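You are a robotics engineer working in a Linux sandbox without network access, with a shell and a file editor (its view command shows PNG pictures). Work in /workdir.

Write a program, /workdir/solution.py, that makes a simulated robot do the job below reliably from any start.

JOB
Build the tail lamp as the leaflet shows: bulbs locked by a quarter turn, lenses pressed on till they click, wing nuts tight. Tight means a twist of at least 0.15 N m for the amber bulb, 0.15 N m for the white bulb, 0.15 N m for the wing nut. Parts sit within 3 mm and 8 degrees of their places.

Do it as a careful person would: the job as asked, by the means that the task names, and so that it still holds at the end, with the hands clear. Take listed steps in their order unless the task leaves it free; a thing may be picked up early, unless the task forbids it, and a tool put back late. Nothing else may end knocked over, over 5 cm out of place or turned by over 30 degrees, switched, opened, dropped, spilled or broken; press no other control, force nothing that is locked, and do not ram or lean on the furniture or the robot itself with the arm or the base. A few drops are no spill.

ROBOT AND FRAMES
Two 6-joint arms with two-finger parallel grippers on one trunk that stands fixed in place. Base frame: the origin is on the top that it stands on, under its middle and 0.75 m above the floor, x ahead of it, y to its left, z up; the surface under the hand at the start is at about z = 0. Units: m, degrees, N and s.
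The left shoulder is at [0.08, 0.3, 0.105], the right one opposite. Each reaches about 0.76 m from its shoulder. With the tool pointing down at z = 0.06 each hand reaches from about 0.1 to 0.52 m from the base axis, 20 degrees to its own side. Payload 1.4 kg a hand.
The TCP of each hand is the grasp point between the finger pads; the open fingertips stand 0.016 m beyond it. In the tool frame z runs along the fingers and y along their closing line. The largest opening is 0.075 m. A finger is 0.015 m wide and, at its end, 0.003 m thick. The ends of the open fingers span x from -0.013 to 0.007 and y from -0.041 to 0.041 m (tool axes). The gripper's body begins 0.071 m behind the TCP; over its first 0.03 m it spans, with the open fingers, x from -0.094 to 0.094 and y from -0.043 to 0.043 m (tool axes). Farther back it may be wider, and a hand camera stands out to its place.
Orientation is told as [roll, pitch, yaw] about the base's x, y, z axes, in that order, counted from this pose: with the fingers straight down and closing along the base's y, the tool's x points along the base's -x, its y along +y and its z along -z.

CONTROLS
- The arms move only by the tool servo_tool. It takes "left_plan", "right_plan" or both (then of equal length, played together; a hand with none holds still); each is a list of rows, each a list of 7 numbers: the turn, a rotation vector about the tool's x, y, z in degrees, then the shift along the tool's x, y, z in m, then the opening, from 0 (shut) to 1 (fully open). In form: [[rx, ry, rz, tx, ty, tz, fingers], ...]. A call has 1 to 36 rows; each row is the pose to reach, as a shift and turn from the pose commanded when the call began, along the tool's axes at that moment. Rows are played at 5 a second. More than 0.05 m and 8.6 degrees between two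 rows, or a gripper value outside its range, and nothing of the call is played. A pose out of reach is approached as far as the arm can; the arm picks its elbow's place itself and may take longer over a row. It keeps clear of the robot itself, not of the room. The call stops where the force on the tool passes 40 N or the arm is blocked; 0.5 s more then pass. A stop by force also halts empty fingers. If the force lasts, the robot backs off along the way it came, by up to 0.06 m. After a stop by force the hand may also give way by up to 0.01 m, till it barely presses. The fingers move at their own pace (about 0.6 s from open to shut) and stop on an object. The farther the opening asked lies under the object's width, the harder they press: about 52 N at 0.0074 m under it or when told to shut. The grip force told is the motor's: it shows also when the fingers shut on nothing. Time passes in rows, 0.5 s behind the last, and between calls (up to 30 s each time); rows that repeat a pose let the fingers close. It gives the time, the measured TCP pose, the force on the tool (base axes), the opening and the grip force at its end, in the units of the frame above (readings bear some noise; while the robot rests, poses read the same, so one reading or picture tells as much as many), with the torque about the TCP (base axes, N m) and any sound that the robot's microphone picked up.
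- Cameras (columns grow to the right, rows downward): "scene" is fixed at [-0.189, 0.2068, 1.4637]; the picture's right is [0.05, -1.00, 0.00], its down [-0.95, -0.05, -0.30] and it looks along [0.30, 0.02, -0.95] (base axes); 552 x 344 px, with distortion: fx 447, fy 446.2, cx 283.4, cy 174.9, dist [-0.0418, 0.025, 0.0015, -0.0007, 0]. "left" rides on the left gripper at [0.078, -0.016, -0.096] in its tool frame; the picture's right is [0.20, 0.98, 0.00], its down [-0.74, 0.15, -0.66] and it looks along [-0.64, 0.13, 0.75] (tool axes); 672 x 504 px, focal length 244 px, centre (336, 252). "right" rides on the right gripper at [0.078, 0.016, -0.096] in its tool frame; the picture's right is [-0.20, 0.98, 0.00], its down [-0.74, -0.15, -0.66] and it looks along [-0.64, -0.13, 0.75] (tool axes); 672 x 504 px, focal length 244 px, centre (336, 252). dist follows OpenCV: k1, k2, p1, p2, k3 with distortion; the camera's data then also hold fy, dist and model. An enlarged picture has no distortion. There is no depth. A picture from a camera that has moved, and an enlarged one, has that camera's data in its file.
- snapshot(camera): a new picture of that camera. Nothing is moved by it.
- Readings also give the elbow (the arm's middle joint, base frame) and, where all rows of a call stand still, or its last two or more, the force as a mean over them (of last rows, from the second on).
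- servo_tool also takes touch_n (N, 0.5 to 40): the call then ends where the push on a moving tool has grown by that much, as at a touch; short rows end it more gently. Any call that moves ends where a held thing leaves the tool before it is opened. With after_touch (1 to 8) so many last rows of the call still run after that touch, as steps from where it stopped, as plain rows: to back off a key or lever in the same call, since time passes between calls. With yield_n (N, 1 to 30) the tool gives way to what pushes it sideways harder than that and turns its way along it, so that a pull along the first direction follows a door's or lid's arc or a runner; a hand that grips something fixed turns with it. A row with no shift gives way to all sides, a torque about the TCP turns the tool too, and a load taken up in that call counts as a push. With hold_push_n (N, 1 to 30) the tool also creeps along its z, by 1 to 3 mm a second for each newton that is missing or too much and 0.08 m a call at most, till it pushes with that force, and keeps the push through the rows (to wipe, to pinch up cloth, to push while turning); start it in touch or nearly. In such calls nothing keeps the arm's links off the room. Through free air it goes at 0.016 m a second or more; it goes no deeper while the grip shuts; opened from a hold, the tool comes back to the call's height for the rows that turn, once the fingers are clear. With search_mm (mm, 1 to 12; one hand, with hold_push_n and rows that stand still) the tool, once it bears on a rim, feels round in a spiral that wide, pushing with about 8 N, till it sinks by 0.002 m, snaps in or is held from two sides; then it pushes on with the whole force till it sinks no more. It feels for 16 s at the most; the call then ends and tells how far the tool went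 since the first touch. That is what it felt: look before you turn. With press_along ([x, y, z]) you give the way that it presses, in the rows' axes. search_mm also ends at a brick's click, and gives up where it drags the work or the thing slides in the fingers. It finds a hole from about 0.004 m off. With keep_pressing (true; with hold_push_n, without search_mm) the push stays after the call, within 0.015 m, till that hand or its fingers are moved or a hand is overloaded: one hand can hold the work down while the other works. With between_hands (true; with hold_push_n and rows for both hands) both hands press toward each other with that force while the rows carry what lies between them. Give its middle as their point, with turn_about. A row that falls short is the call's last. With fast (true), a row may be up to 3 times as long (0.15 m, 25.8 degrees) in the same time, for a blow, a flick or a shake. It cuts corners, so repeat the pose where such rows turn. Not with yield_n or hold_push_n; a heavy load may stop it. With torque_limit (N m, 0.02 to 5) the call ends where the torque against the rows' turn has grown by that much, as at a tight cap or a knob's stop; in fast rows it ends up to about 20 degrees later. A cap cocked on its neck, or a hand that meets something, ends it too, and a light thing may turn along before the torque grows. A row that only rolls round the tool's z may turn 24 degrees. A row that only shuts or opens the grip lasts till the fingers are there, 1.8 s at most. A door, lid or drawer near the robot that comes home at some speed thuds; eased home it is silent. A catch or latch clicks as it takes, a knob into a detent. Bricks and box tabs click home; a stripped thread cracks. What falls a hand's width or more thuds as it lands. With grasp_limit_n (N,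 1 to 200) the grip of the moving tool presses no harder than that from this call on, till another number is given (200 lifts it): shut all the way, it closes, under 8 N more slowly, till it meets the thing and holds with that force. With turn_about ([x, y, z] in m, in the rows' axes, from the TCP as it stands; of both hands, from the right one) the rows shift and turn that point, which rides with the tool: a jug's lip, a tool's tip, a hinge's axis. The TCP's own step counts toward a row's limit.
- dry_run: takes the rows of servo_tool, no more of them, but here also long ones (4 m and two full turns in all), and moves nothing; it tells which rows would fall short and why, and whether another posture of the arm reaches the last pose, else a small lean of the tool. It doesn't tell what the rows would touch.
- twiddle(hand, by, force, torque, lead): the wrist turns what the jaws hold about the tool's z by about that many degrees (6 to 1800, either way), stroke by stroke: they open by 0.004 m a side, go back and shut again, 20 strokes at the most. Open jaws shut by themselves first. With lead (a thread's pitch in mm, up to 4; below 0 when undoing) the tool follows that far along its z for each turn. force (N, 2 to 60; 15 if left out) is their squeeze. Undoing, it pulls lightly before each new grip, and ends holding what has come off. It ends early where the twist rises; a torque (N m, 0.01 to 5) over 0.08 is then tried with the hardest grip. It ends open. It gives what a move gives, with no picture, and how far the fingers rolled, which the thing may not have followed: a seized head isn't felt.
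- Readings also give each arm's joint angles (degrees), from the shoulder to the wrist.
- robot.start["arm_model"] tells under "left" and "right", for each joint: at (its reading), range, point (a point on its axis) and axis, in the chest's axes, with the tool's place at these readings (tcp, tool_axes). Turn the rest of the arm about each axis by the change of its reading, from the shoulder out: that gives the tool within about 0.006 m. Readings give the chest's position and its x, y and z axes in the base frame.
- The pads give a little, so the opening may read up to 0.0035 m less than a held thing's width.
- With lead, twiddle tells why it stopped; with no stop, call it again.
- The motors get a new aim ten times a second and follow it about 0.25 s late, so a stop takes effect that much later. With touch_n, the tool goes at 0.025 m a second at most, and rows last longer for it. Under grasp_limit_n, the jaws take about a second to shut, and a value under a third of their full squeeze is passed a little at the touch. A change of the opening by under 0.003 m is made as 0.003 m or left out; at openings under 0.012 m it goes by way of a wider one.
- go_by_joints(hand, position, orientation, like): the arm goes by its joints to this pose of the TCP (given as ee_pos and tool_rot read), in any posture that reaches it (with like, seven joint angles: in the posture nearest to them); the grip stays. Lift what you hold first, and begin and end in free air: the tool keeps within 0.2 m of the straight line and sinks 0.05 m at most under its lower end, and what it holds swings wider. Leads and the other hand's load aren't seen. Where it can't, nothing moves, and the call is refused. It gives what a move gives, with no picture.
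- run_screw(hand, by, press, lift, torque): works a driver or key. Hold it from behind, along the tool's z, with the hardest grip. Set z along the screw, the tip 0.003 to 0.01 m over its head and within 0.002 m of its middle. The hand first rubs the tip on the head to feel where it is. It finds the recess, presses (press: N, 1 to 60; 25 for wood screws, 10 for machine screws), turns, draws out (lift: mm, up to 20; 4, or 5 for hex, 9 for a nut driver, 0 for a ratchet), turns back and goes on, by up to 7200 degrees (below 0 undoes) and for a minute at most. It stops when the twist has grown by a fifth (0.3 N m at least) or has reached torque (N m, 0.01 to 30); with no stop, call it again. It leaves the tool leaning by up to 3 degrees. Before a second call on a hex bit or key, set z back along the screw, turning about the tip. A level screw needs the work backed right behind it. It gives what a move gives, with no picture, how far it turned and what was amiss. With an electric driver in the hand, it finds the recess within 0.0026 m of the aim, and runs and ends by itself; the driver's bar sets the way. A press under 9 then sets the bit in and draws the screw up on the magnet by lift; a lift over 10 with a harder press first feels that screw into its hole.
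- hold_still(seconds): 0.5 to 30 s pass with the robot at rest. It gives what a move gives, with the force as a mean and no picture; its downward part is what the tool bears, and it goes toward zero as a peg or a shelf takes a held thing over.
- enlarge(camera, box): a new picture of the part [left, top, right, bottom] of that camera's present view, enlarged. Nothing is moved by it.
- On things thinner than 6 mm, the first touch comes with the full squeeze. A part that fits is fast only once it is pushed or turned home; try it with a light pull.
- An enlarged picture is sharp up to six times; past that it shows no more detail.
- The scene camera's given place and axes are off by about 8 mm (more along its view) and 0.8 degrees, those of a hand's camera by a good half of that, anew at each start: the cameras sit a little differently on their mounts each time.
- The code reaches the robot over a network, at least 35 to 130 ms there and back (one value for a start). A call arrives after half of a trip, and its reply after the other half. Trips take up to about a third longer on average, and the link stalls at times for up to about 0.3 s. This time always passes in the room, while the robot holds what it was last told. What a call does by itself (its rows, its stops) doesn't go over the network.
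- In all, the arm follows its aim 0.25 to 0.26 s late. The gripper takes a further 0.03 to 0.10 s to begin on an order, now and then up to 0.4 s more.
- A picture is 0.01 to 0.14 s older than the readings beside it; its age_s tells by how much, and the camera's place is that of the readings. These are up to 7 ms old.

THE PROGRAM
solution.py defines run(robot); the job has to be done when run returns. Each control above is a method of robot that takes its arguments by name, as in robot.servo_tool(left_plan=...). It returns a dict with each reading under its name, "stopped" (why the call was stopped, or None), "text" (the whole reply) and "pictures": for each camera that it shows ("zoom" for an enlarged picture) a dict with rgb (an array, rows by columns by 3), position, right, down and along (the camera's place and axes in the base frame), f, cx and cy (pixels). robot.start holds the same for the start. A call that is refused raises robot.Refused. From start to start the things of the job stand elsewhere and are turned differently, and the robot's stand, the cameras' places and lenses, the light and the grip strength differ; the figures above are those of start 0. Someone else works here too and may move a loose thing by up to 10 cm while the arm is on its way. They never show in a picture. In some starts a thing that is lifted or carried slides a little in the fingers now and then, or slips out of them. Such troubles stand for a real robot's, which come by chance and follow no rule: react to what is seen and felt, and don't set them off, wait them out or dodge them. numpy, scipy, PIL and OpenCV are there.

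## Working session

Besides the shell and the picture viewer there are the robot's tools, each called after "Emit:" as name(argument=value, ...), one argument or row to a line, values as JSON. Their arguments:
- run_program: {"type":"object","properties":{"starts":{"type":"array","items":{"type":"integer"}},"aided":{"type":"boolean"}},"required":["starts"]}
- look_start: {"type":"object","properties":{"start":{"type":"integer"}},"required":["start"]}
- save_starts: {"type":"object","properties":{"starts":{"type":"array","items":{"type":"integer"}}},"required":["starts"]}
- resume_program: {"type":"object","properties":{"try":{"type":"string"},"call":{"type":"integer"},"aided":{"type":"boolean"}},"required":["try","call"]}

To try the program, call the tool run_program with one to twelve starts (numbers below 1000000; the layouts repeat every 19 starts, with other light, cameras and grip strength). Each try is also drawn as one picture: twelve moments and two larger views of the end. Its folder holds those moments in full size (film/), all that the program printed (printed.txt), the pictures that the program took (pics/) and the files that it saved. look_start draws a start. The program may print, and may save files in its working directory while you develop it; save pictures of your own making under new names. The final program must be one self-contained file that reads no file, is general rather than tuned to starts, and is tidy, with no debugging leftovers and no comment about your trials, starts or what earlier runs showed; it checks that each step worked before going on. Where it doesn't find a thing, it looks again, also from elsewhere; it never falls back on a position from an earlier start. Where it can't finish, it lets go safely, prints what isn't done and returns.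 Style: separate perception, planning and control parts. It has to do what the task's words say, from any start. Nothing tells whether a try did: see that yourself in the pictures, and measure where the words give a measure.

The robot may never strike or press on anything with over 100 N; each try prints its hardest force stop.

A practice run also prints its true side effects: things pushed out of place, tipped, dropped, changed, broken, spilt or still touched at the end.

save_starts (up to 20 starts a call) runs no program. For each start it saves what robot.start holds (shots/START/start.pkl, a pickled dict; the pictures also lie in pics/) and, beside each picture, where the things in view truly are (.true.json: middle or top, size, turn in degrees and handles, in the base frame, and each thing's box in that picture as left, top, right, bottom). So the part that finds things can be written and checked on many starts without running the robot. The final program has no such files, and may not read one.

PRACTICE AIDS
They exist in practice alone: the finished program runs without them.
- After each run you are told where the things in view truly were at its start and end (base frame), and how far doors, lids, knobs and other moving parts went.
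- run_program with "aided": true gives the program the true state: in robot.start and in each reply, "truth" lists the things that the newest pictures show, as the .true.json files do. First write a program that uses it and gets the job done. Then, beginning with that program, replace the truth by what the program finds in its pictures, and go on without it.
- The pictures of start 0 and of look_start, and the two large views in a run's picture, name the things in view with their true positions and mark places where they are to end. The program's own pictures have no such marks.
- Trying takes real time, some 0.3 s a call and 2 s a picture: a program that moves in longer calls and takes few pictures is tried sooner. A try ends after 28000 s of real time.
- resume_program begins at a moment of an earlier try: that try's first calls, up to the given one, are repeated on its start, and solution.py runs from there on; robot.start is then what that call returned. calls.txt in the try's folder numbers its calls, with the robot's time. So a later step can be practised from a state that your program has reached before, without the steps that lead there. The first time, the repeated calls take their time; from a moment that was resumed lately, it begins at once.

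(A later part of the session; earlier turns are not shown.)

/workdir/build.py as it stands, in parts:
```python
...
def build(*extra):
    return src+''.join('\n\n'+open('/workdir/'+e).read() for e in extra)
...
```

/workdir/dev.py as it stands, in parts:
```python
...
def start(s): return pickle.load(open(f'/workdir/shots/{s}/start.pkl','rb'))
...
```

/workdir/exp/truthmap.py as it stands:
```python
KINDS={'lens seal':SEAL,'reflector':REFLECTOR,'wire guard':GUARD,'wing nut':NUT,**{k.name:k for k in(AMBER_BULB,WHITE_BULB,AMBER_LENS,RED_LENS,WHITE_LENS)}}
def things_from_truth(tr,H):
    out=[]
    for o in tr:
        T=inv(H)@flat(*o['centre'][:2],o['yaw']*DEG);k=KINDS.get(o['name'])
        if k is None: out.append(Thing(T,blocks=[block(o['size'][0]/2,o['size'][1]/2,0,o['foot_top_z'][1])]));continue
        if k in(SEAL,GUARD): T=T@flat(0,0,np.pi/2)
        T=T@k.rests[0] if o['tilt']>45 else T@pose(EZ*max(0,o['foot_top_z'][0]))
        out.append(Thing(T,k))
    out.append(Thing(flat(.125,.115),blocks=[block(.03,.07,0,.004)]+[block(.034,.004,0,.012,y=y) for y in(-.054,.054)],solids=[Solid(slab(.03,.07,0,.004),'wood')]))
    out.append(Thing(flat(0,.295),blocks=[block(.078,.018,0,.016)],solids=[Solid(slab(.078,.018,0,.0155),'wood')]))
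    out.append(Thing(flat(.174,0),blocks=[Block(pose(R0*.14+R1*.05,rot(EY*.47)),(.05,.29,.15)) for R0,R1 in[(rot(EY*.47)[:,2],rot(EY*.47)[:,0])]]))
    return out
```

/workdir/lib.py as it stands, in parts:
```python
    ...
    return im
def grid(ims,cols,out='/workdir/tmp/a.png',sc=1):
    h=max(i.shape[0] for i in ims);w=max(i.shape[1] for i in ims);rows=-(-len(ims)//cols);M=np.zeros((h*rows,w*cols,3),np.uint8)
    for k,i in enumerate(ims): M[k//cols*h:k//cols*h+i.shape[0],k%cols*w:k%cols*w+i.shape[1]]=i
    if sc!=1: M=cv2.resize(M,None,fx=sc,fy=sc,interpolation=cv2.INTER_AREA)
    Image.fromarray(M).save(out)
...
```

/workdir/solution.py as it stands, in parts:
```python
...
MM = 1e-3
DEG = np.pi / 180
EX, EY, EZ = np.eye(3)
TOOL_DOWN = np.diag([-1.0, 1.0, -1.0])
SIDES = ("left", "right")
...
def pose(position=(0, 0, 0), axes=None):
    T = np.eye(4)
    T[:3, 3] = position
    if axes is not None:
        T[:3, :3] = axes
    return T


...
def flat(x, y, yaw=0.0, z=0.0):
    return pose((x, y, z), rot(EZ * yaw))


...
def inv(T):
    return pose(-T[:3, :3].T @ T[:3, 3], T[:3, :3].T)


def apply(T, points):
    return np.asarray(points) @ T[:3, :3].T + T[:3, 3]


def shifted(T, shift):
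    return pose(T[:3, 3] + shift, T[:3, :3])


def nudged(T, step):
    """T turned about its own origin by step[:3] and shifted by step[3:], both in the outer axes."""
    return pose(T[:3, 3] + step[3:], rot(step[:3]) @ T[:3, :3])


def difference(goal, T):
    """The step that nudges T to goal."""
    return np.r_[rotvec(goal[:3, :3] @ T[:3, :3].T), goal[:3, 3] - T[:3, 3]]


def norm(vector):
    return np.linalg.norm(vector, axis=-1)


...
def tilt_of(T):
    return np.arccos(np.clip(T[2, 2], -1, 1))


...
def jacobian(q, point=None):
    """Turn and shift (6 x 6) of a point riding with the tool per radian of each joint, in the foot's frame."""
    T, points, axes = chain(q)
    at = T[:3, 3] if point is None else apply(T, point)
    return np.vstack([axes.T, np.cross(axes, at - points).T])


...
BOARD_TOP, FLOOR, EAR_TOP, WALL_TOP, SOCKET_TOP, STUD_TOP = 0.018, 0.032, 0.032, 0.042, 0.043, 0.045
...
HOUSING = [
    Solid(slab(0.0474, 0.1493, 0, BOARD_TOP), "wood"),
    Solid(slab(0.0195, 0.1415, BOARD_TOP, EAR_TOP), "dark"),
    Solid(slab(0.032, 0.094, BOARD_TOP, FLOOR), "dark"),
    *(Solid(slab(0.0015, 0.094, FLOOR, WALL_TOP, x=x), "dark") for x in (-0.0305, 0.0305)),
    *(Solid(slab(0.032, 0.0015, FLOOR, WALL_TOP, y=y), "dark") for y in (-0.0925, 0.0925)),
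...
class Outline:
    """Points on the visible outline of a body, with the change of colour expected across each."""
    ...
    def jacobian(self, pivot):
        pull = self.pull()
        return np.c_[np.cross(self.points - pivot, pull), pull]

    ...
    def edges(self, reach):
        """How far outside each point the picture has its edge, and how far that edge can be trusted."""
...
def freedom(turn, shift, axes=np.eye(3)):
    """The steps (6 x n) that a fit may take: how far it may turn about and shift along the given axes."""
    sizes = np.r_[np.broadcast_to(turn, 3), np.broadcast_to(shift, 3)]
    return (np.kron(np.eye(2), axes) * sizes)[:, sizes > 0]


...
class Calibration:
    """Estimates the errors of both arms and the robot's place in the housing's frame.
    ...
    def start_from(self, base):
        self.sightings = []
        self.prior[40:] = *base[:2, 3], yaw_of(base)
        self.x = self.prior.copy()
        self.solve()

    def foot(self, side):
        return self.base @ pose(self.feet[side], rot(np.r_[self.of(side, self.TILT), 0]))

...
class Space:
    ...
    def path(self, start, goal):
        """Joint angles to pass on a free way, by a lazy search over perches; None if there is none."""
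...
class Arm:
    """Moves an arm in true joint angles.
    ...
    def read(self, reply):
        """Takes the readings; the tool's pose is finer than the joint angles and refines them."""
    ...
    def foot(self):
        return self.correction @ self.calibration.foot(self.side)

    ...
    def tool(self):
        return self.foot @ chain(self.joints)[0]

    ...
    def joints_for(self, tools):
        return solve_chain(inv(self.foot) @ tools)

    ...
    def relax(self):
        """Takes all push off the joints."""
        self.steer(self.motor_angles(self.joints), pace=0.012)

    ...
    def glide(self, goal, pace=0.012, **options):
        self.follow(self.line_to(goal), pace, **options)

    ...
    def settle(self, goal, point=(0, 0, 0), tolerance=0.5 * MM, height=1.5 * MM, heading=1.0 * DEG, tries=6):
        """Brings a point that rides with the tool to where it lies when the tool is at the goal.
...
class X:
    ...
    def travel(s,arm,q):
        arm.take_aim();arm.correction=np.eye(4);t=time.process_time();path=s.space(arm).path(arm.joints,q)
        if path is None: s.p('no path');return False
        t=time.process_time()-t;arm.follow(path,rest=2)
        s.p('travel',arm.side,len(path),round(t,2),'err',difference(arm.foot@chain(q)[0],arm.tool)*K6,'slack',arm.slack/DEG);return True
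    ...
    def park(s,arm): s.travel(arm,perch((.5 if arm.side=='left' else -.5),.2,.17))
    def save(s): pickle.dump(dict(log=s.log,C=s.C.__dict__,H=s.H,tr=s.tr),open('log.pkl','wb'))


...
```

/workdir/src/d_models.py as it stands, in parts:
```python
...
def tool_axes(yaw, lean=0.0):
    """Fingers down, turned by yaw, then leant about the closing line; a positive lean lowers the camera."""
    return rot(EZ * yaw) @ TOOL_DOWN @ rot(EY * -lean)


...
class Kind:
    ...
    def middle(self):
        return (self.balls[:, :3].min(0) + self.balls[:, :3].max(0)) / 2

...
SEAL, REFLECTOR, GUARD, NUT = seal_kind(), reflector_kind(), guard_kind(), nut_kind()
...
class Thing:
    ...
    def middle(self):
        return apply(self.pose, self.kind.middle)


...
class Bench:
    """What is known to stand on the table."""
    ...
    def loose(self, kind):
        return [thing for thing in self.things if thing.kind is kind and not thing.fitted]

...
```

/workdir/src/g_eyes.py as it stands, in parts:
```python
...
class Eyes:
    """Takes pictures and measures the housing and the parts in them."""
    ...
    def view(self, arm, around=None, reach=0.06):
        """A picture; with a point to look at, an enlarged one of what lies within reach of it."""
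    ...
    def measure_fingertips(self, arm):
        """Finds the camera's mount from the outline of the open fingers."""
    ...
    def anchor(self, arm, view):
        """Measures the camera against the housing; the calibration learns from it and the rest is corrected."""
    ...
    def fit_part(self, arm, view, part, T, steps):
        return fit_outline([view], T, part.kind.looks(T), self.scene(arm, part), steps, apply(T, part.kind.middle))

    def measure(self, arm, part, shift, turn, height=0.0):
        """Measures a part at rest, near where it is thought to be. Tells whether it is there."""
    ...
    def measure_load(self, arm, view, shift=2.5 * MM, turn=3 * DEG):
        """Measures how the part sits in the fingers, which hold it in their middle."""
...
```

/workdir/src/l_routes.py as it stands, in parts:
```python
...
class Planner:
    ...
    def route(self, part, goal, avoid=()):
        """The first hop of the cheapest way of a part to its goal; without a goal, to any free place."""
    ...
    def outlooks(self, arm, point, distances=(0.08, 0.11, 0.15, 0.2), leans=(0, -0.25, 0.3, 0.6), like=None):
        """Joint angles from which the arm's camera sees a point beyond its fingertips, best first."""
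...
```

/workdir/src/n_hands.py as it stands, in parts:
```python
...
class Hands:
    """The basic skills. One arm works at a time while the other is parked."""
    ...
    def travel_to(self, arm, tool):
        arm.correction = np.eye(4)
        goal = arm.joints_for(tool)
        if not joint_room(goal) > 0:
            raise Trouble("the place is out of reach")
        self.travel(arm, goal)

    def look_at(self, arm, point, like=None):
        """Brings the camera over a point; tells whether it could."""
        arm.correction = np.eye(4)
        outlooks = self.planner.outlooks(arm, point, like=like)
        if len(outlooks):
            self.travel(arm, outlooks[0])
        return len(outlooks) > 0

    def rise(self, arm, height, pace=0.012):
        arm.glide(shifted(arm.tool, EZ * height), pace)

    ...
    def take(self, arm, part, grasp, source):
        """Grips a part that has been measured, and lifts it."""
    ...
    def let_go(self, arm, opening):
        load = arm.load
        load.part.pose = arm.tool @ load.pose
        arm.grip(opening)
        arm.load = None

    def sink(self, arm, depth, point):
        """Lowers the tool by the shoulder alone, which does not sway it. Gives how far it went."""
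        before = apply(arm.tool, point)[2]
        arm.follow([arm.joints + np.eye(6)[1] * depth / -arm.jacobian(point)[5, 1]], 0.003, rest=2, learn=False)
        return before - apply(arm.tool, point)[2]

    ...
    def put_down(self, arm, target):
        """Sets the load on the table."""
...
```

```bash
cd /workdir && cat > exp/h.py <<'E'
import pickle,time,io,base64,zlib,traceback,re
np.set_printoptions(precision=2,suppress=True,linewidth=200)
K6=np.array([57.3]*3+[1e3]*3)
OUT=open('out.txt','w')
class Tap:
    n=0;clock=0;last=None
    def __init__(s,robot): s.r=robot;s.start=robot.start;s.Refused=robot.Refused
    def __getattr__(s,name):
        f=getattr(s.r,name)
        def call(**kw):
            Tap.n+=1;r=f(**kw);Tap.clock=r.get('clock',Tap.clock);Tap.last=r
            extra=[l for l in r.get('text','').split('\n') if name not in('snapshot','enlarge') and l.strip() and not re.match(r'\s*(left_|right_|chest|clock|truth)',l)]
            if extra or r.get('stopped'): P('   <<',name,r.get('stopped'),' | '.join(extra)[:400])
            return r
        return call
def P(*a): print(f'{Tap.n:4d} {Tap.clock:6.1f}',*a,file=OUT,flush=True)
def D6(T,G=np.eye(4)): return difference(T,G)*K6
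def _globals():
    g={}
    for k in KINDS.values():
        g['k'+k.name]=k
        for i,gr in enumerate(k.grasps): g[f'g{k.name}{i}']=gr
    g['HOUSING']=HOUSING
    for c in(Calibration,Arm,Bench,Thing,Load,Block,Solid,Grasp): g['c'+c.__name__]=c
    return g
def dump(job,name):
    ids={id(v):k for k,v in _globals().items()};ids[id(job.robot)]='robot'
    class Pk(pickle.Pickler):
        def persistent_id(s,o): return ids.get(id(o))
    b=io.BytesIO();Pk(b).dump(dict(n=Tap.n,cal=job.calibration.__dict__,bench=job.bench.__dict__,arms={h:{k:v for k,v in a.__dict__.items() if k!='calibration'} for h,a in job.arms.items()},working=job.hands.working,more=getattr(job,'more',None)))
    open(f'ck_{Tap.n:04d}_{name}.bin','wb').write(zlib.compress(b.getvalue()));P('CHECKPOINT',name)
def restore(job,blob):
    g=_globals();g['robot']=job.robot
    class Up(pickle.Unpickler):
        def persistent_load(s,k): return g[k]
    d=Up(io.BytesIO(zlib.decompress(base64.b64decode(blob)))).load()
    Tap.n=d['n'];job.calibration.__dict__.update(d['cal']);job.bench.__dict__.update(d['bench']);job.hands.working=d['working'];job.more=d['more']
    for h,a in job.arms.items(): a.__dict__.update(d['arms'][h])
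_fit=fit_outline;DRAW=[True]
def fit_outline(views,T,solids,scene,steps,pivot=None,reaches=None):
    f=_fit(views,T,solids,scene,steps,pivot,reaches)
    if DRAW[0]:
        name='housing' if solids is HOUSING else next((k.name.replace(' ','_') for k in KINDS.values() if solids is k.solids or solids is k.standing_solids),'other')
        v=views[0];P('     fit',name,f.count,round(f.score,2),f.step*K6)
        im=v.rgb.astype(np.uint8).copy();o=Outline(v,f.pose,solids,scene,4)
        if len(o.points):
            d,w=o.edges(4)
            for p,e,t in zip(o.pixels,d,w): cv2.circle(im,(int(p[0]*4),int(p[1]*4)),4,(0,0,255) if t>.3 and abs(e)<1.5 else (255,0,0),-1,shift=2)
        cv2.imwrite(f'f{Tap.n:04d}_{name}.jpg',im[...,::-1],[1,88])
    return f
def trace(cls,*names):
    for name in names:
        def wrap_(f,name=name):
            def g(*a,**k):
                try: r=f(*a,**k)
                except Trouble as e: P('  !!',name,e);raise
                P('  ',name,r if isinstance(r,(bool,float,np.floating,np.bool_,str,tuple)) else '');return r
            return g
        setattr(cls,name,wrap_(getattr(cls,name)))
def state(arm,tag=''):
    P('  ST',tag,'tcp',arm.tool[:3,3]*1e3,'w',round(arm.width*1e3,1),'slack',arm.slack/DEG,'F',arm.force,'T',arm.torque,*(['load',D6(arm.tool@arm.load.pose)] if arm.load else []))
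def shot(job,arm,around=None,reach=.06,tag='shot'):
    v=job.eyes.view(arm,around,reach);cv2.imwrite(f'f{Tap.n:04d}_{tag}.jpg',v.rgb.astype(np.uint8)[...,::-1],[1,90]);return v
def run(robot):
    job=Job(Tap(robot))
    try:
        if CK: restore(job,CK)
        experiment(job)
    except Exception: P(traceback.format_exc());print(traceback.format_exc()[-600:])
    P('END')
E
cat > exp/init_truth.py <<'E'
def init_truth(job):
    tr=job.robot.start['truth'];se=[o for o in tr if o['name']=='lens seal'][0]
    H=flat(*se['centre'][:2],np.radians(se['yaw']+90))@pose((-.125,-.115,0));job.calibration.start_from(inv(H))
    job.bench.things+=things_from_truth(tr,H)
    for a in job.arms.values(): job.hands.park(a)
    for h,arm in job.arms.items():
        q=np.vstack([job.planner.outlooks(arm,np.array((0,y,.03)),(.11,.14,.2),(0,.35,.7)) for y in(-.06,.06)])
        pick=[0]
        while len(pick)<min(6,len(q)): pick.append(int(np.argmax(norm((q[:,None]-q[pick])*(1,1,1,1,1,.5)).min(1))))
        for k,qq in enumerate(sorted(q[pick],key=lambda q:q[5])):
            job.hands.travel(arm,qq);job.eyes.anchor(arm,job.eyes.view(arm))
            if k==2: job.eyes.measure_fingertips(arm)
        for part in job.bench.things:
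            if part.kind and min(SIDES,key=lambda k:norm(part.middle-job.calibration.foot(k)[:3,3]))==h and tilt_of(part.pose)>1 and job.hands.look_at(arm,part.middle):
                v=job.eyes.view(arm,part.middle,.04);DRAW[0]=False
                fs=[job.eyes.fit_part(arm,v,part,flat(*part.middle[:2],y)@flat(*-apply(part.kind.rests[0],part.kind.middle)[:2])@part.kind.rests[0],freedom((0,0,15*DEG),(.004,.004,0))) for y in np.arange(12)*30*DEG]
                DRAW[0]=True;part.pose=max(fs,key=lambda f:f.score).pose;P(part.kind.name,np.array([f.score for f in fs]))
                part.pose=job.eyes.fit_part(arm,v,part,part.pose,freedom((0,0,2*DEG),(.001,.001,0))).pose
E
cat > mk.py <<'E'
"""python3 mk.py exp/x.py [runs/NNN_startS ckname]: builds the experiment, optionally with a checkpoint."""
import sys,glob,base64,build
ck=None
if len(sys.argv)>2:
    f=sorted(glob.glob(glob.glob(f'runs/{sys.argv[2]}*')[0]+f'/ck_*{sys.argv[3]}*.bin'))[-1];print(f);ck=base64.b64encode(open(f,'rb').read()).decode()
s=build.build('exp/truthmap.py','exp/h.py','exp/init_truth.py',sys.argv[1])+f'\nCK={ck!r}\n'
compile(s,'solution.py','exec');open('solution.py','w').write(s)
E
cat > show.py <<'E'
"""python3 show.py RUN cols scale pattern...  -> tmp/a.png"""
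import sys,glob,os
from PIL import Image,ImageDraw
r=glob.glob(f'/workdir/runs/{sys.argv[1]}*')[0];cols=int(sys.argv[2]);sc=float(sys.argv[3]);fs=[]
for p in sys.argv[4:]:
    if '-' in p and p.replace('-','').isdigit():
        a,b=map(int,p.split('-'));fs+=[f for f in sorted(glob.glob(r+'/f[0-9]*.jpg')) if a<=int(os.path.basename(f)[1:].split('_')[0])<=b]
    else: fs+=sorted(glob.glob(f'{r}/{p}' if '/' in p else f'{r}/f*{p}*.jpg'))
w,h=int(672*sc),int(504*sc);M=Image.new('RGB',(w*cols,h*(-(-len(fs)//cols))));d=ImageDraw.Draw(M)
for k,f in enumerate(fs):
    im=Image.open(f).convert('RGB');s=min(w/im.width,h/im.height);M.paste(im.resize((int(im.width*s),int(im.height*s)),Image.LANCZOS),(k%cols*w,k//cols*h));d.text((k%cols*w+3,k//cols*h+3),os.path.basename(f)[:-4],fill=(255,0,255))
M.save('/workdir/tmp/a.png');print(len(fs))
E
cat > src/z_job.py <<'E'


# ======================================================================================
# The job
# ======================================================================================

class Job:
    def __init__(self, robot):
        self.robot = robot
        self.calibration = Calibration({"left": np.array((0.06, 0.3, 0)), "right": np.array((0.06, -0.3, 0))})
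        self.bench = Bench()
        self.arms = {side: Arm(robot, side, self.calibration) for side in SIDES}
        self.eyes = Eyes(robot, self.bench, self.calibration)
        self.planner = Planner(self.bench, self.calibration, self.arms)
        self.hands = Hands(self.arms, self.planner, self.eyes)
E
cat > exp/y1.py <<'E'
trace(Hands,'travel','take','close_on','sink','put_down');trace(Arm,'settle')
def line_up(job,arm,goal,mouth,hover,tol=.4*MM,heading=1*DEG,reach=.06):
    load=arm.load;H=job.hands;E=job.eyes
    def sight():
        v=E.view(arm,apply(goal,load.part.kind.middle)+EZ*mouth/2,reach);E.anchor(arm,v);E.measure_load(arm,v);state(arm,'sight')
    def above(h):
        point=load.pose[:3,3];J=arm.jacobian(point)[:,1]
        return nudged(shifted(goal,EZ*mouth),J/J[5]*h)@inv(load.pose)
    H.travel_to(arm,shifted(goal@inv(load.pose),EZ*(mouth+hover)));sight()
    arm.glide(above(.004),.008,rest=2)
    for k in range(4):
        sight();n=Tap.n
        arm.settle(above(.003),load.pose[:3,3],tol,heading=heading);state(arm,'settled')
        if Tap.n==n: break
def carry(job,part,goal):
    for k in range(4):
        hop=job.planner.route(part,goal);P('HOP',hop.arm.side,hop.final,part.kind.grasps.index(hop.grasp) if 0 else D6(hop.source@hop.grasp.tool,pose(axes=TOOL_DOWN)),D6(hop.target@hop.grasp.tool,pose(axes=TOOL_DOWN)))
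        twin=inv(part.pose)@hop.source
        job.hands.look_at(hop.arm,part.middle,hop.arm.joints_for(hop.source@hop.grasp.tool))
        job.eyes.measure(hop.arm,part,3*MM,3*DEG)
        job.hands.take(hop.arm,part,hop.grasp,part.pose@twin);state(hop.arm,'taken')
        if hop.final: return hop.arm,hop.target
        job.hands.put_down(hop.arm,hop.target)
def experiment(job):
    init_truth(job);dump(job,'init')
    part=job.bench.loose(SEAL)[0]
    arm,goal=carry(job,part,flat(0,0,0,.037));dump(job,'sealheld')
    goal[2,3]=FLOOR
    line_up(job,arm,goal,.010,.02,heading=.4*DEG,reach=.11);dump(job,'sealup')
    for k in range(3):
        job.hands.sink(arm,.004,arm.load.pose[:3,3]);state(arm,'sunk');v=job.eyes.view(arm,EZ*.04,.11);job.eyes.anchor(arm,v);job.eyes.measure_load(arm,v);state(arm,'seen')
    arm.relax();job.hands.let_go(arm,.024);job.hands.rise(arm,.04);v=job.eyes.view(arm,EZ*.04,.11);job.eyes.anchor(arm,v)
    f=job.eyes.fit_part(arm,v,part,goal,freedom(1*DEG,2*MM));P(D6(f.pose,goal));part.pose=f.pose;part.fitted=True;dump(job,'seal')
E
python3 mk.py exp/y1.py
```

```text
(no output)
```

Emit:
run_program(
  starts=[17],
  aided=true,
)

```text
start 17: the program ran to its end; ended at 126 s after 85 calls; force stops 0; side effects: none; picture: runs/009_start17/film.png
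truly, at the start (base frame, m): lens seal middle [0.455, 0.095, 0.014], turned -90.0 degrees; reflector middle [0.127, -0.094, 0.007], turned -162.0 degrees; reflector middle [0.479, 0.256, 0.007], turned -113.0 degrees; reflector middle [0.141, -0.012, 0.007], turned 15.0 degrees; wire guard middle [0.435, -0.196, 0.032], turned -86.0 degrees; amber bulb middle [0.243, 0.372, 0.011], turned 152.0 degrees; white bulb middle [0.322, 0.373, 0.011], turned 46.0 degrees; white bulb middle [0.398, 0.233, 0.011], turned -179.0 degrees; amber lens middle [0.305, -0.319, 0.026], turned -134.0 degrees; red lens middle [0.317, -0.466, 0.026], turned -62.0 degrees; white lens middle [0.194, -0.177, 0.026], turned -82.0 degrees; wing nut middle [0.254, -0.049, 0.009], turned -77.0 degrees; wing nut middle [0.209, -0.054, 0.007], turned 27.0 degrees; slider block middle [0.42, -0.545, 0.009], turned -90.0 degrees; slider block middle [0.36, -0.545, 0.009], turned -90.0 degrees; cross pin middle [0.281, -0.545, 0.015], turned -90.0 degrees
truly, at the end (base frame, m): lens seal middle [0.329, -0.02, 0.042], turned -90.0 degrees; reflector middle [0.127, -0.094, 0.007], turned -162.0 degrees; reflector middle [0.479, 0.256, 0.007], turned -113.0 degrees; reflector middle [0.141, -0.012, 0.007], turned 15.0 degrees; wire guard middle [0.435, -0.196, 0.032], turned -86.0 degrees; white bulb middle [0.398, 0.233, 0.011], turned -179.0 degrees; amber lens middle [0.305, -0.319, 0.026], turned -134.0 degrees; red lens middle [0.317, -0.466, 0.026], turned -62.0 degrees; white lens middle [0.194, -0.177, 0.026], turned -82.0 degrees; wing nut middle [0.254, -0.049, 0.009], turned -77.0 degrees; wing nut middle [0.209, -0.054, 0.007], turned 27.0 degrees; cross pin middle [0.281, -0.545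, 0.015], turned -90.0 degrees; tail lamp leaflet middle [0.605, -0.008, 0.133], turned -88.0 degrees; slider block middle [0.36, -0.545, 0.009], turned -90.0 degrees; slider block middle [0.42, -0.545, 0.009], turned -90.0 degrees; rubber boot middle [0.28, -0.65, 0.025], turned -90.0 degrees
```

```bash
cd /workdir && cut -c1-230 runs/009*/out.txt | tail -n +22; python3 show.py 009 4 0.6 48-85
```

```text
  18   31.4    << servo_tool None left joints allow a turn about the tool's z of: [120.0, -120.0]
  18   31.4    travel 
  19   31.4 amber bulb [0.12 0.07 0.11 0.11 0.09 0.18 0.22 0.24 0.52 0.5  0.5  0.12]
  19   31.4      fit amber_bulb 227 0.5 [ 0.    0.    0.16 -0.04 -0.02  0.  ]
  20   33.8    << servo_tool None left joints allow a turn about the tool's z of: [130.0, -120.0]
  20   33.8    travel 
  21   33.8 white bulb [0.12 0.16 0.1  0.25 0.68 0.7  0.7  0.7  0.1  0.14 0.13 0.1 ]
  21   33.8      fit white_bulb 200 0.7 [0.   0.   0.01 0.   0.   0.  ]
  22   36.7    << servo_tool None left joints allow a turn about the tool's z of: [120.0, -120.0]
  22   36.7    travel 
  23   36.7 white bulb [0.27 0.12 0.07 0.17 0.15 0.13 0.25 0.23 0.28 0.62 0.47 0.62]
  23   36.7      fit white_bulb 203 0.62 [ 0.  0.  0. -0.  0.  0.]
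  24   40.3    << servo_tool None left joints allow a turn about the tool's z of: [40.0, -30.0]
  25   44.9    << servo_tool None right joints allow a turn about the tool's z of: [200.0, -40.0]
  26   46.3    << servo_tool None right joints allow a turn about the tool's z of: [200.0, -40.0]
  26   46.3    travel 
  27   46.3      fit housing 443 0.77 [-0.59 -0.02  2.13 -2.72  2.49  4.21]
  28   49.5    << servo_tool None right joints allow a turn about the tool's z of: [180.0, -60.0]
  28   49.5    travel 
  29   49.5      fit housing 271 0.77 [-0.06 -0.91 -0.36  0.27 -4.96  2.02]
  30   52.7    << servo_tool None right joints allow a turn about the tool's z of: [100.0, -140.0]
  30   52.7    travel 
  31   52.7      fit housing 484 0.89 [ 0.94 -0.35 -0.16 -3.2  -1.74 -1.53]
  32   52.7      fit other 129 0.8 [-0.25 -0.09  0.04  1.88  1.76 -1.4 ]
  33   55.6    << servo_tool None right joints allow a turn about the tool's z of: [90.0, -160.0]
  33   55.6    travel 
  34   55.6      fit housing 420 0.89 [ 0.24  0.27 -0.08  0.37 -1.09 -0.07]
  35   58.6    << servo_tool None right joints allow a turn about the tool's z of: [30.0, -40.0]
  35   58.6    travel 
  36   58.6      fit housing 337 0.87 [ 0.44  0.26  0.1  -0.79 -0.82  1.01]
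  37   62.2    << servo_tool None right joints allow a turn about the tool's z of: [10.0, -230.0]
  37   62.2    travel 
  38   62.2      fit housing 334 0.86 [-0.48  0.32  0.03  2.91  2.4  -0.08]
  39   66.9    << servo_tool None right joints allow a turn about the tool's z of: [120.0, -120.0]
  40   68.1    << servo_tool None right joints allow a turn about the tool's z of: [130.0, -120.0]
  40   68.1    travel 
  41   68.1 wing nut [0.66 0.66 0.24 0.26 0.16 0.14 0.15 0.1  0.13 0.11 0.15 0.17]
  41   68.1      fit wing_nut 145 0.65 [ 0.    0.    0.03 -0.    0.    0.  ]
  41   68.1 CHECKPOINT init
  41   68.1 HOP left True [  0.   -10.     0.   122.26 146.    25.2 ] [  0.   -10.     0.    -2.74  31.    50.2 ]
  42   72.5    << servo_tool None right joints allow a turn about the tool's z of: [80.0, -70.0]
  43   76.3    << servo_tool None left joints allow a turn about the tool's z of: [30.0, -20.0]
  43   76.3    travel 
  44   76.3      fit seal 564 0.77 [0.   0.   0.04 0.95 1.91 0.  ]
  45   80.0    << servo_tool None left joints allow a turn about the tool's z of: [150.0, -90.0]
  45   80.0    travel 
  46   81.4    << servo_tool None left joints allow a turn about the tool's z of: [150.0, -90.0]
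  47   81.4      fit seal 562 0.89 [ 0.    0.    0.1  -0.42 -0.12  1.43]
  48   83.3    << servo_tool None left joints allow a turn about the tool's z of: [150.0, -90.0]
  48   83.3    settle True
  49   85.1    << servo_tool None left joints allow a turn about the tool's z of: [150.0, -90.0]
  49   85.1    close_on 
  50   87.0    << servo_tool None left joints allow a turn about the tool's z of: [150.0, -90.0]
  50   87.0    take 
  50   87.0   ST taken tcp [123.47 147.77  56.62] w 14.0 slack [-0.55 -1.99 -1.18  0.86  0.47 -0.42] F [ 0.1 -0.3 -3.4] T [-0.06 -0.06 -0.01] load [  0.18   0.48   0.45 125.36 116.82  43.36]
  50   87.0 CHECKPOINT sealheld
  51   89.8    << servo_tool None left joints allow a turn about the tool's z of: [170.0, -70.0]
  51   89.8    travel 
  52   89.8      fit housing 655 0.82 [-0.2  -0.42 -0.12 -1.18  1.39 -1.13]
  52   89.8      fit seal 586 0.87 [ 0.01 -0.51 -0.17 -0.21 -0.26 -0.2 ]
  52   89.8   ST sight tcp [-2.53 29.22 69.39] w 14.0 slack [-0.35  0.1   1.09 -1.03  0.9  -0.89] F [ 2.7 -2.1  1.9] T [ 0.01  0.11 -0.07] load [ 0.7   0.73 -0.56 -1.48 -1.88 55.64]
  53   92.0    << servo_tool None left joints allow a turn about the tool's z of: [170.0, -70.0]
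  54   92.0      fit housing 634 0.84 [ 0.   -0.03  0.11  0.62  0.34  0.11]
  54   92.0      fit seal 548 0.86 [-0.01  0.21  0.12 -0.08 -0.11 -0.06]
  54   92.0   ST sight tcp [-1.58 29.47 55.97] w 13.7 slack [ 0.69 -2.18  1.62 -1.32  0.68 -0.6 ] F [ 6.2 -5.8  1.4] T [ 0.    0.11 -0.09] load [ 0.08  0.08  0.02 -0.16 -1.88 42.52]
  55   93.5    << servo_tool None left joints allow a turn about the tool's z of: [170.0, -70.0]
  56   94.7    << servo_tool None left joints allow a turn about the tool's z of: [170.0, -70.0]
  57   95.9    << servo_tool None left joints allow a turn about the tool's z of: [170.0, -70.0]
  58   97.1    << servo_tool None left joints allow a turn about the tool's z of: [170.0, -70.0]
  59   98.3    << servo_tool None left joints allow a turn about the tool's z of: [170.0, -70.0]
  60   99.5    << servo_tool None left joints allow a turn about the tool's z of: [170.0, -70.0]
  60   99.5    settle False
  60   99.5   ST settled tcp [ 0.03 30.98 57.91] w 13.7 slack [ 0.53 -1.48  0.41  0.79  0.65  0.64] F [ 4.6 -4.6  0.5] T [-0.11  0.03  0.05] load [-0.41 -0.96  0.03  1.7  -0.48 44.75]
  61   99.5      fit housing 612 0.83 [-0.01 -0.05  0.11  0.38  0.1  -0.28]
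  61   99.5      fit seal 548 0.9 [ 0.   -0.03  0.11  0.04 -0.07 -0.17]
  61   99.5   ST sight tcp [-0.3  30.76 58.19] w 13.7 slack [ 0.53 -1.48  0.41  0.78  0.65  0.64] F [ 4.6 -4.6  0.5] T [-0.11  0.03  0.05] load [-0.43 -0.96  0.03  1.33 -0.78 44.87]
  62  100.9    << servo_tool None left joints allow a turn about the tool's z of: [170.0, -70.0]
  62  100.9    settle True
  62  100.9   ST settled tcp [-0.95 30.96 58.42] w 13.7 slack [ 0.54 -1.49  0.47  0.8  -0.81  0.65] F [ 4.  -4.5 -0.7] T [-0.01 -0.1   0.04] load [-0.39 -0.78  0.02  0.64 -0.57 45.08]
  63  100.9      fit housing 612 0.82 [-0.01  0.1  -0.02 -0.3  -0.14  0.4 ]
  63  100.9      fit seal 550 0.91 [ 0.01 -0.01  0.01 -0.02 -0.   -0.  ]
  63  100.9   ST sight tcp [-0.49 31.19 58.21] w 13.7 slack [ 0.54 -1.49  0.47  0.8  -0.81  0.65] F [ 4.  -4.5 -0.7] T [-0.01 -0.1   0.04] load [-0.38 -0.89  0.05  1.11 -0.35 44.87]
  64  102.4    << servo_tool None left joints allow a turn about the tool's z of: [170.0, -70.0]
  65  103.6    << servo_tool None left joints allow a turn about the tool's z of: [170.0, -70.0]
  66  104.8    << servo_tool None left joints allow a turn about the tool's z of: [170.0, -70.0]
  67  106.0    << servo_tool None left joints allow a turn about the tool's z of: [170.0, -70.0]
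  68  107.2    << servo_tool None left joints allow a turn about the tool's z of: [170.0, -70.0]
  69  108.3    << servo_tool None left joints allow a turn about the tool's z of: [170.0, -70.0]
  69  108.3    settle False
  69  108.3   ST settled tcp [-0.46 30.85 58.35] w 13.7 slack [ 0.44 -1.46  0.44 -0.78 -0.56  0.51] F [ 3.8 -4.6 -0.6] T [ 0.09 -0.04  0.07] load [-0.68 -0.73 -0.4   0.85 -0.77 45.17]
  70  108.3      fit housing 613 0.82 [-0.04  0.12 -0.    0.04  0.03 -0.1 ]
  70  108.3      fit seal 550 0.9 [ 0.04 -0.02  0.06  0.02 -0.02 -0.04]
  70  108.3   ST sight tcp [-0.32 30.9  58.67] w 13.7 slack [ 0.44 -1.46  0.44 -0.78 -0.56  0.51] F [ 3.8 -4.6 -0.6] T [ 0.09 -0.04  0.07] load [-0.61 -0.86 -0.34  1.05 -0.73 45.43]
  71  109.8    << servo_tool None left joints allow a turn about the tool's z of: [170.0, -70.0]
  72  111.0    << servo_tool None left joints allow a turn about the tool's z of: [170.0, -70.0]
  73  112.2    << servo_tool None left joints allow a turn about the tool's z of: [170.0, -70.0]
  74  113.4    << servo_tool None left joints allow a turn about the tool's z of: [170.0, -70.0]
  75  114.6    << servo_tool None left joints allow a turn about the tool's z of: [170.0, -70.0]
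  75  114.6    settle True
  75  114.6   ST settled tcp [-0.92 31.29 59.01] w 13.7 slack [ 0.36 -1.39  0.4   0.68 -0.6   0.45] F [ 2.6 -3.6 -0.4] T [-0.02 -0.11  0.08] load [-0.69 -0.64 -0.02  0.57 -0.36 45.81]
  75  114.6 CHECKPOINT sealup
  76  117.2    << servo_tool None left joints allow a turn about the tool's z of: [170.0, -70.0]
  76  117.2    sink 0.0034667204377907893
  76  117.2   ST sunk tcp [-1.98 31.82 55.78] w 13.7 slack [ 0.39  1.28  0.4   0.5  -0.54  0.45] F [-1.   0.8  1.4] T [ 0.01 -0.06  0.03] load [-0.28 -0.12 -0.05 -0.63  0.28 42.35]
  77  117.2      fit housing 763 0.87 [ 0.06  0.04 -0.01  0.46  0.03  0.26]
  77  117.2      fit seal 546 0.88 [-0.02  0.19 -0.04 -0.03  0.01 -0.05]
  77  117.2   ST seen tcp [-2.35 31.73 55.61] w 13.7 slack [ 0.39  1.28  0.4   0.5  -0.54  0.45] F [-1.   0.8  1.4] T [ 0.01 -0.06  0.03] load [-0.37  0.04 -0.09 -1.02  0.17 42.16]
  78  119.3    << servo_tool None left joints allow a turn about the tool's z of: [170.0, -70.0]
  78  119.3    sink 0.0012190096514907989
  78  119.3   ST sunk tcp [-2.34 31.86 54.47] w 13.7 slack [ 0.39  1.59  0.43  0.5  -0.57  0.46] F [-2.8  2.5  2.3] T [ 0.09 -0.06 -0.01] load [-0.23  0.14 -0.07 -1.03  0.34 40.94]
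  79  119.3      fit housing 842 0.82 [-0.03  1.12 -0.03  2.3   0.03  2.27]
  79  119.3      fit seal 436 0.9 [ 0.04 -0.07 -0.04  0.16 -0.   -0.09]
  79  119.3   ST seen tcp [-2.94 31.92 53.98] w 13.7 slack [ 0.39  1.59  0.43  0.5  -0.57  0.46] F [-2.8  2.5  2.3] T [ 0.09 -0.06 -0.01] load [-0.15 -1.01 -0.08 -1.19  0.4  40.37]
  80  121.5    << servo_tool None left joints allow a turn about the tool's z of: [170.0, -70.0]
  80  121.5    sink 0.00029309437941809485
  80  121.5   ST sunk tcp [-2.91 32.02 53.7 ] w 13.7 slack [ 0.38  1.75  0.41  0.52 -0.58  0.45] F [-4.2  2.5  2.4] T [ 0.1  -0.03 -0.01] load [-0.12 -1.   -0.07 -1.16  0.51 40.08]
  81  121.5      fit housing 837 0.83 [ 0.    0.02 -0.01 -0.01  0.11 -0.1 ]
  81  121.5      fit seal 438 0.89 [ 0.02 -0.02  0.01 -0.01 -0.01 -0.02]
  81  121.5   ST seen tcp [-2.85 31.91 53.86] w 13.7 slack [ 0.38  1.75  0.41  0.52 -0.58  0.45] F [-4.2  2.5  2.4] T [ 0.1  -0.03 -0.01] load [-0.1  -1.   -0.05 -1.1   0.4  40.22]
  82  122.9    << servo_tool None left joints allow a turn about the tool's z of: [170.0, -70.0]
  83  124.1    << servo_tool None left joints allow a turn about the tool's z of: [170.0, -70.0]
  84  126.1    << servo_tool None left joints allow a turn about the tool's z of: [170.0, -70.0]
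  85  126.1      fit housing 759 0.72 [-0.   -0.82  0.06 -2.13 -0.42 -1.49]
  85  126.1      fit seal 537 0.8 [-0.18 -0.03 -0.05 -0.88  0.47  8.49]
  85  126.1 [-0.18 -0.03 -0.05 -0.88  0.46  8.49]
  85  126.1 CHECKPOINT seal
  85  126.1 END
18
```

View /workdir/tmp/a.png

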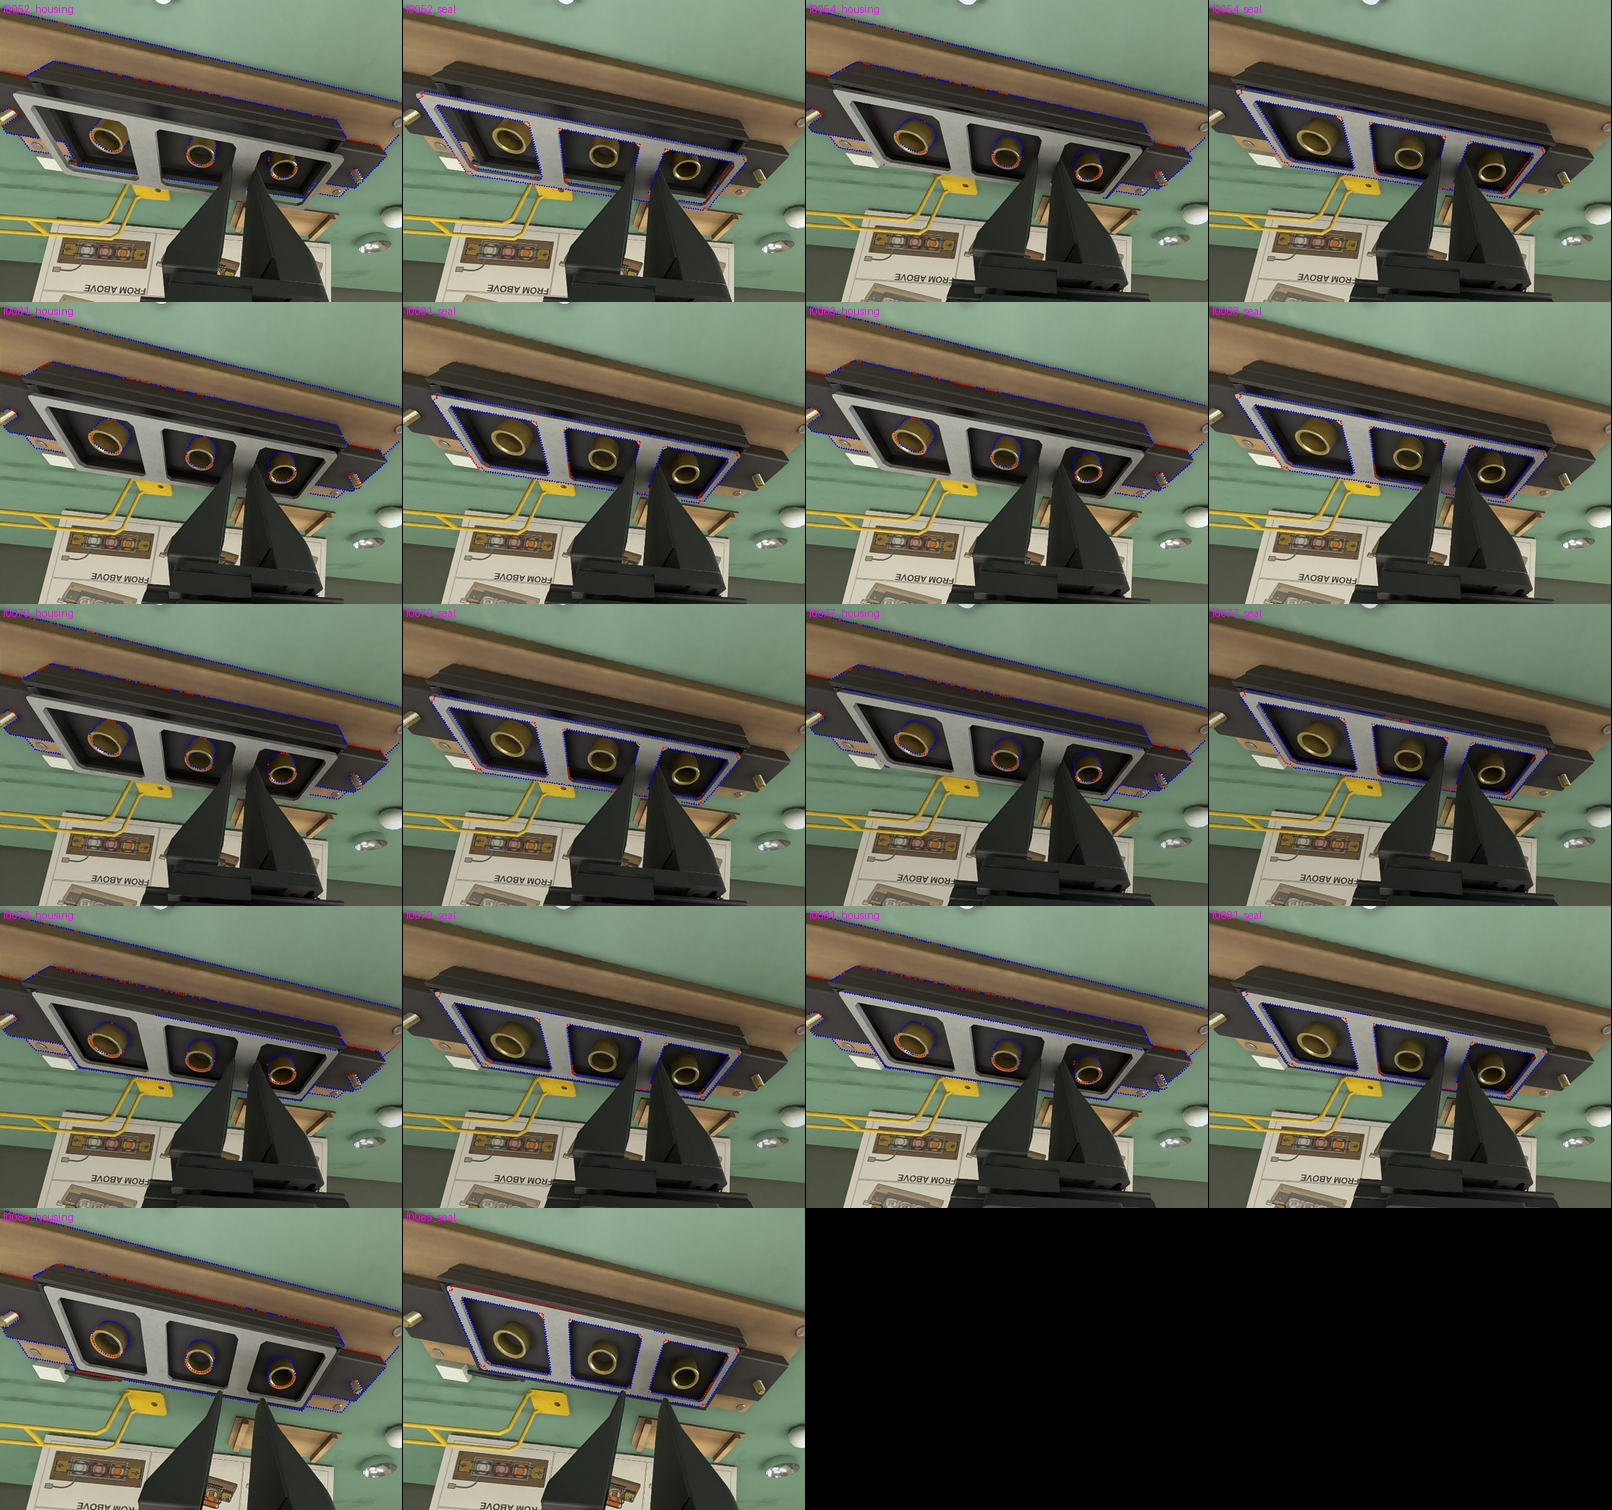

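View /workdir/runs/009_start17/film.png

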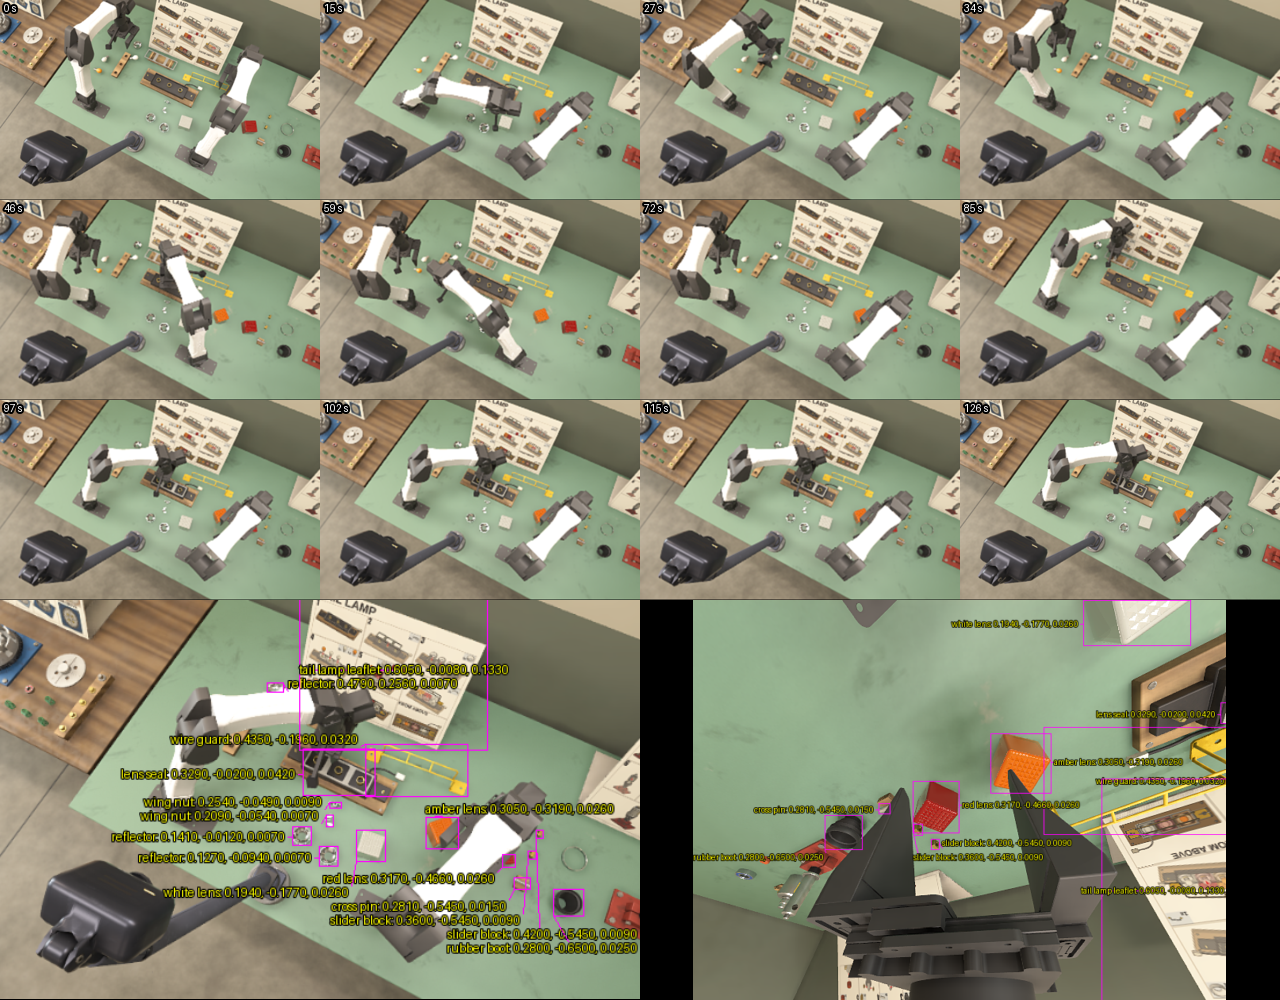

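```bash
cd /workdir && sed -i "s/(left_|right_|chest|clock|truth)/(left|right|chest|clock|truth)/" exp/h.py && cat > exp/y2.py <<'E'
def experiment(job):
    arm=job.arms['left']
    for y,yaw,lean in((.085,200,0),(.085,160,.5),(.0,180,.5),(.085,130,.3),(.085,250,.3)):
        p=np.array((-.02,y,.04));R=tool_axes((yaw-180)*DEG,lean)
        try: job.hands.travel_to(arm,pose(p-.05*R[:,2],R))
        except Trouble as e: P(e);continue
        shot(job,arm,np.array((-.028,y,.04)),.02);shot(job,arm,np.array((.028,y,.04)),.02)
    q=job.planner.outlooks(arm,np.array((.2,-.05,.1)),(.12,),(.7,))
    job.hands.travel(arm,q[0]);shot(job,arm)
    for y in(-.12,0,.12):
      for z in(.06,.18): shot(job,arm,np.array((.174+z*.5,y,z)),.07,'leaf')
E
python3 mk.py exp/y2.py 009 _seal.bin 2>&1 | tail -1; ls runs/009*/ck*
```

```text
IndexError: list index out of range
runs/009_start17/ck_0041_init.bin
runs/009_start17/ck_0050_sealheld.bin
runs/009_start17/ck_0075_sealup.bin
runs/009_start17/ck_0085_seal.bin
```

```bash
cd /workdir && python3 mk.py exp/y2.py 009 0085
```

```text
runs/009_start17/ck_0085_seal.bin
```

Emit:
resume_program(
  try="009_start17",
  call=85,
)

```text
start 17: the program ran to its end; ended at 147 s after 24 calls; force stops 0; side effects: none; picture: runs/010_start17/film.png
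truly, at the start (base frame, m): lens seal middle [0.455, 0.095, 0.014], turned -90.0 degrees; reflector middle [0.127, -0.094, 0.007], turned -162.0 degrees; reflector middle [0.479, 0.256, 0.007], turned -113.0 degrees; reflector middle [0.141, -0.012, 0.007], turned 15.0 degrees; wire guard middle [0.435, -0.196, 0.032], turned -86.0 degrees; amber bulb middle [0.243, 0.372, 0.011], turned 152.0 degrees; white bulb middle [0.322, 0.373, 0.011], turned 46.0 degrees; white bulb middle [0.398, 0.233, 0.011], turned -179.0 degrees; amber lens middle [0.305, -0.319, 0.026], turned -134.0 degrees; red lens middle [0.317, -0.466, 0.026], turned -62.0 degrees; white lens middle [0.194, -0.177, 0.026], turned -82.0 degrees; wing nut middle [0.254, -0.049, 0.009], turned -77.0 degrees; wing nut middle [0.209, -0.054, 0.007], turned 27.0 degrees; slider block middle [0.42, -0.545, 0.009], turned -90.0 degrees; slider block middle [0.36, -0.545, 0.009], turned -90.0 degrees; cross pin middle [0.281, -0.545, 0.015], turned -90.0 degrees
truly, at the end (base frame, m): lens seal middle [0.329, -0.02, 0.042], turned -90.0 degrees; reflector middle [0.127, -0.094, 0.007], turned -162.0 degrees; reflector middle [0.141, -0.012, 0.007], turned 15.0 degrees; wire guard middle [0.435, -0.196, 0.032], turned -86.0 degrees; white bulb middle [0.398, 0.233, 0.011], turned -179.0 degrees; amber lens middle [0.305, -0.319, 0.026], turned -134.0 degrees; red lens middle [0.317, -0.466, 0.026], turned -62.0 degrees; white lens middle [0.194, -0.177, 0.026], turned -82.0 degrees; wing nut middle [0.254, -0.049, 0.009], turned -77.0 degrees; wing nut middle [0.209, -0.054, 0.007], turned 27.0 degrees; tail lamp leaflet middle [0.605, -0.008, 0.133], turned -88.0 degrees; cross pin middle [0.281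, -0.545, 0.015], turned -90.0 degrees; slider block middle [0.36, -0.545, 0.009], turned -90.0 degrees; slider block middle [0.42, -0.545, 0.009], turned -90.0 degrees; rubber boot middle [0.28, -0.65, 0.025], turned -90.0 degrees; boot band middle [0.4, -0.645, 0.005], turned -90.0 degrees
```

```bash
cd /workdir && cat runs/010*/out.txt; python3 show.py 010 4 0.6 shot leaf
```

```text
 109  146.6 END
17
```

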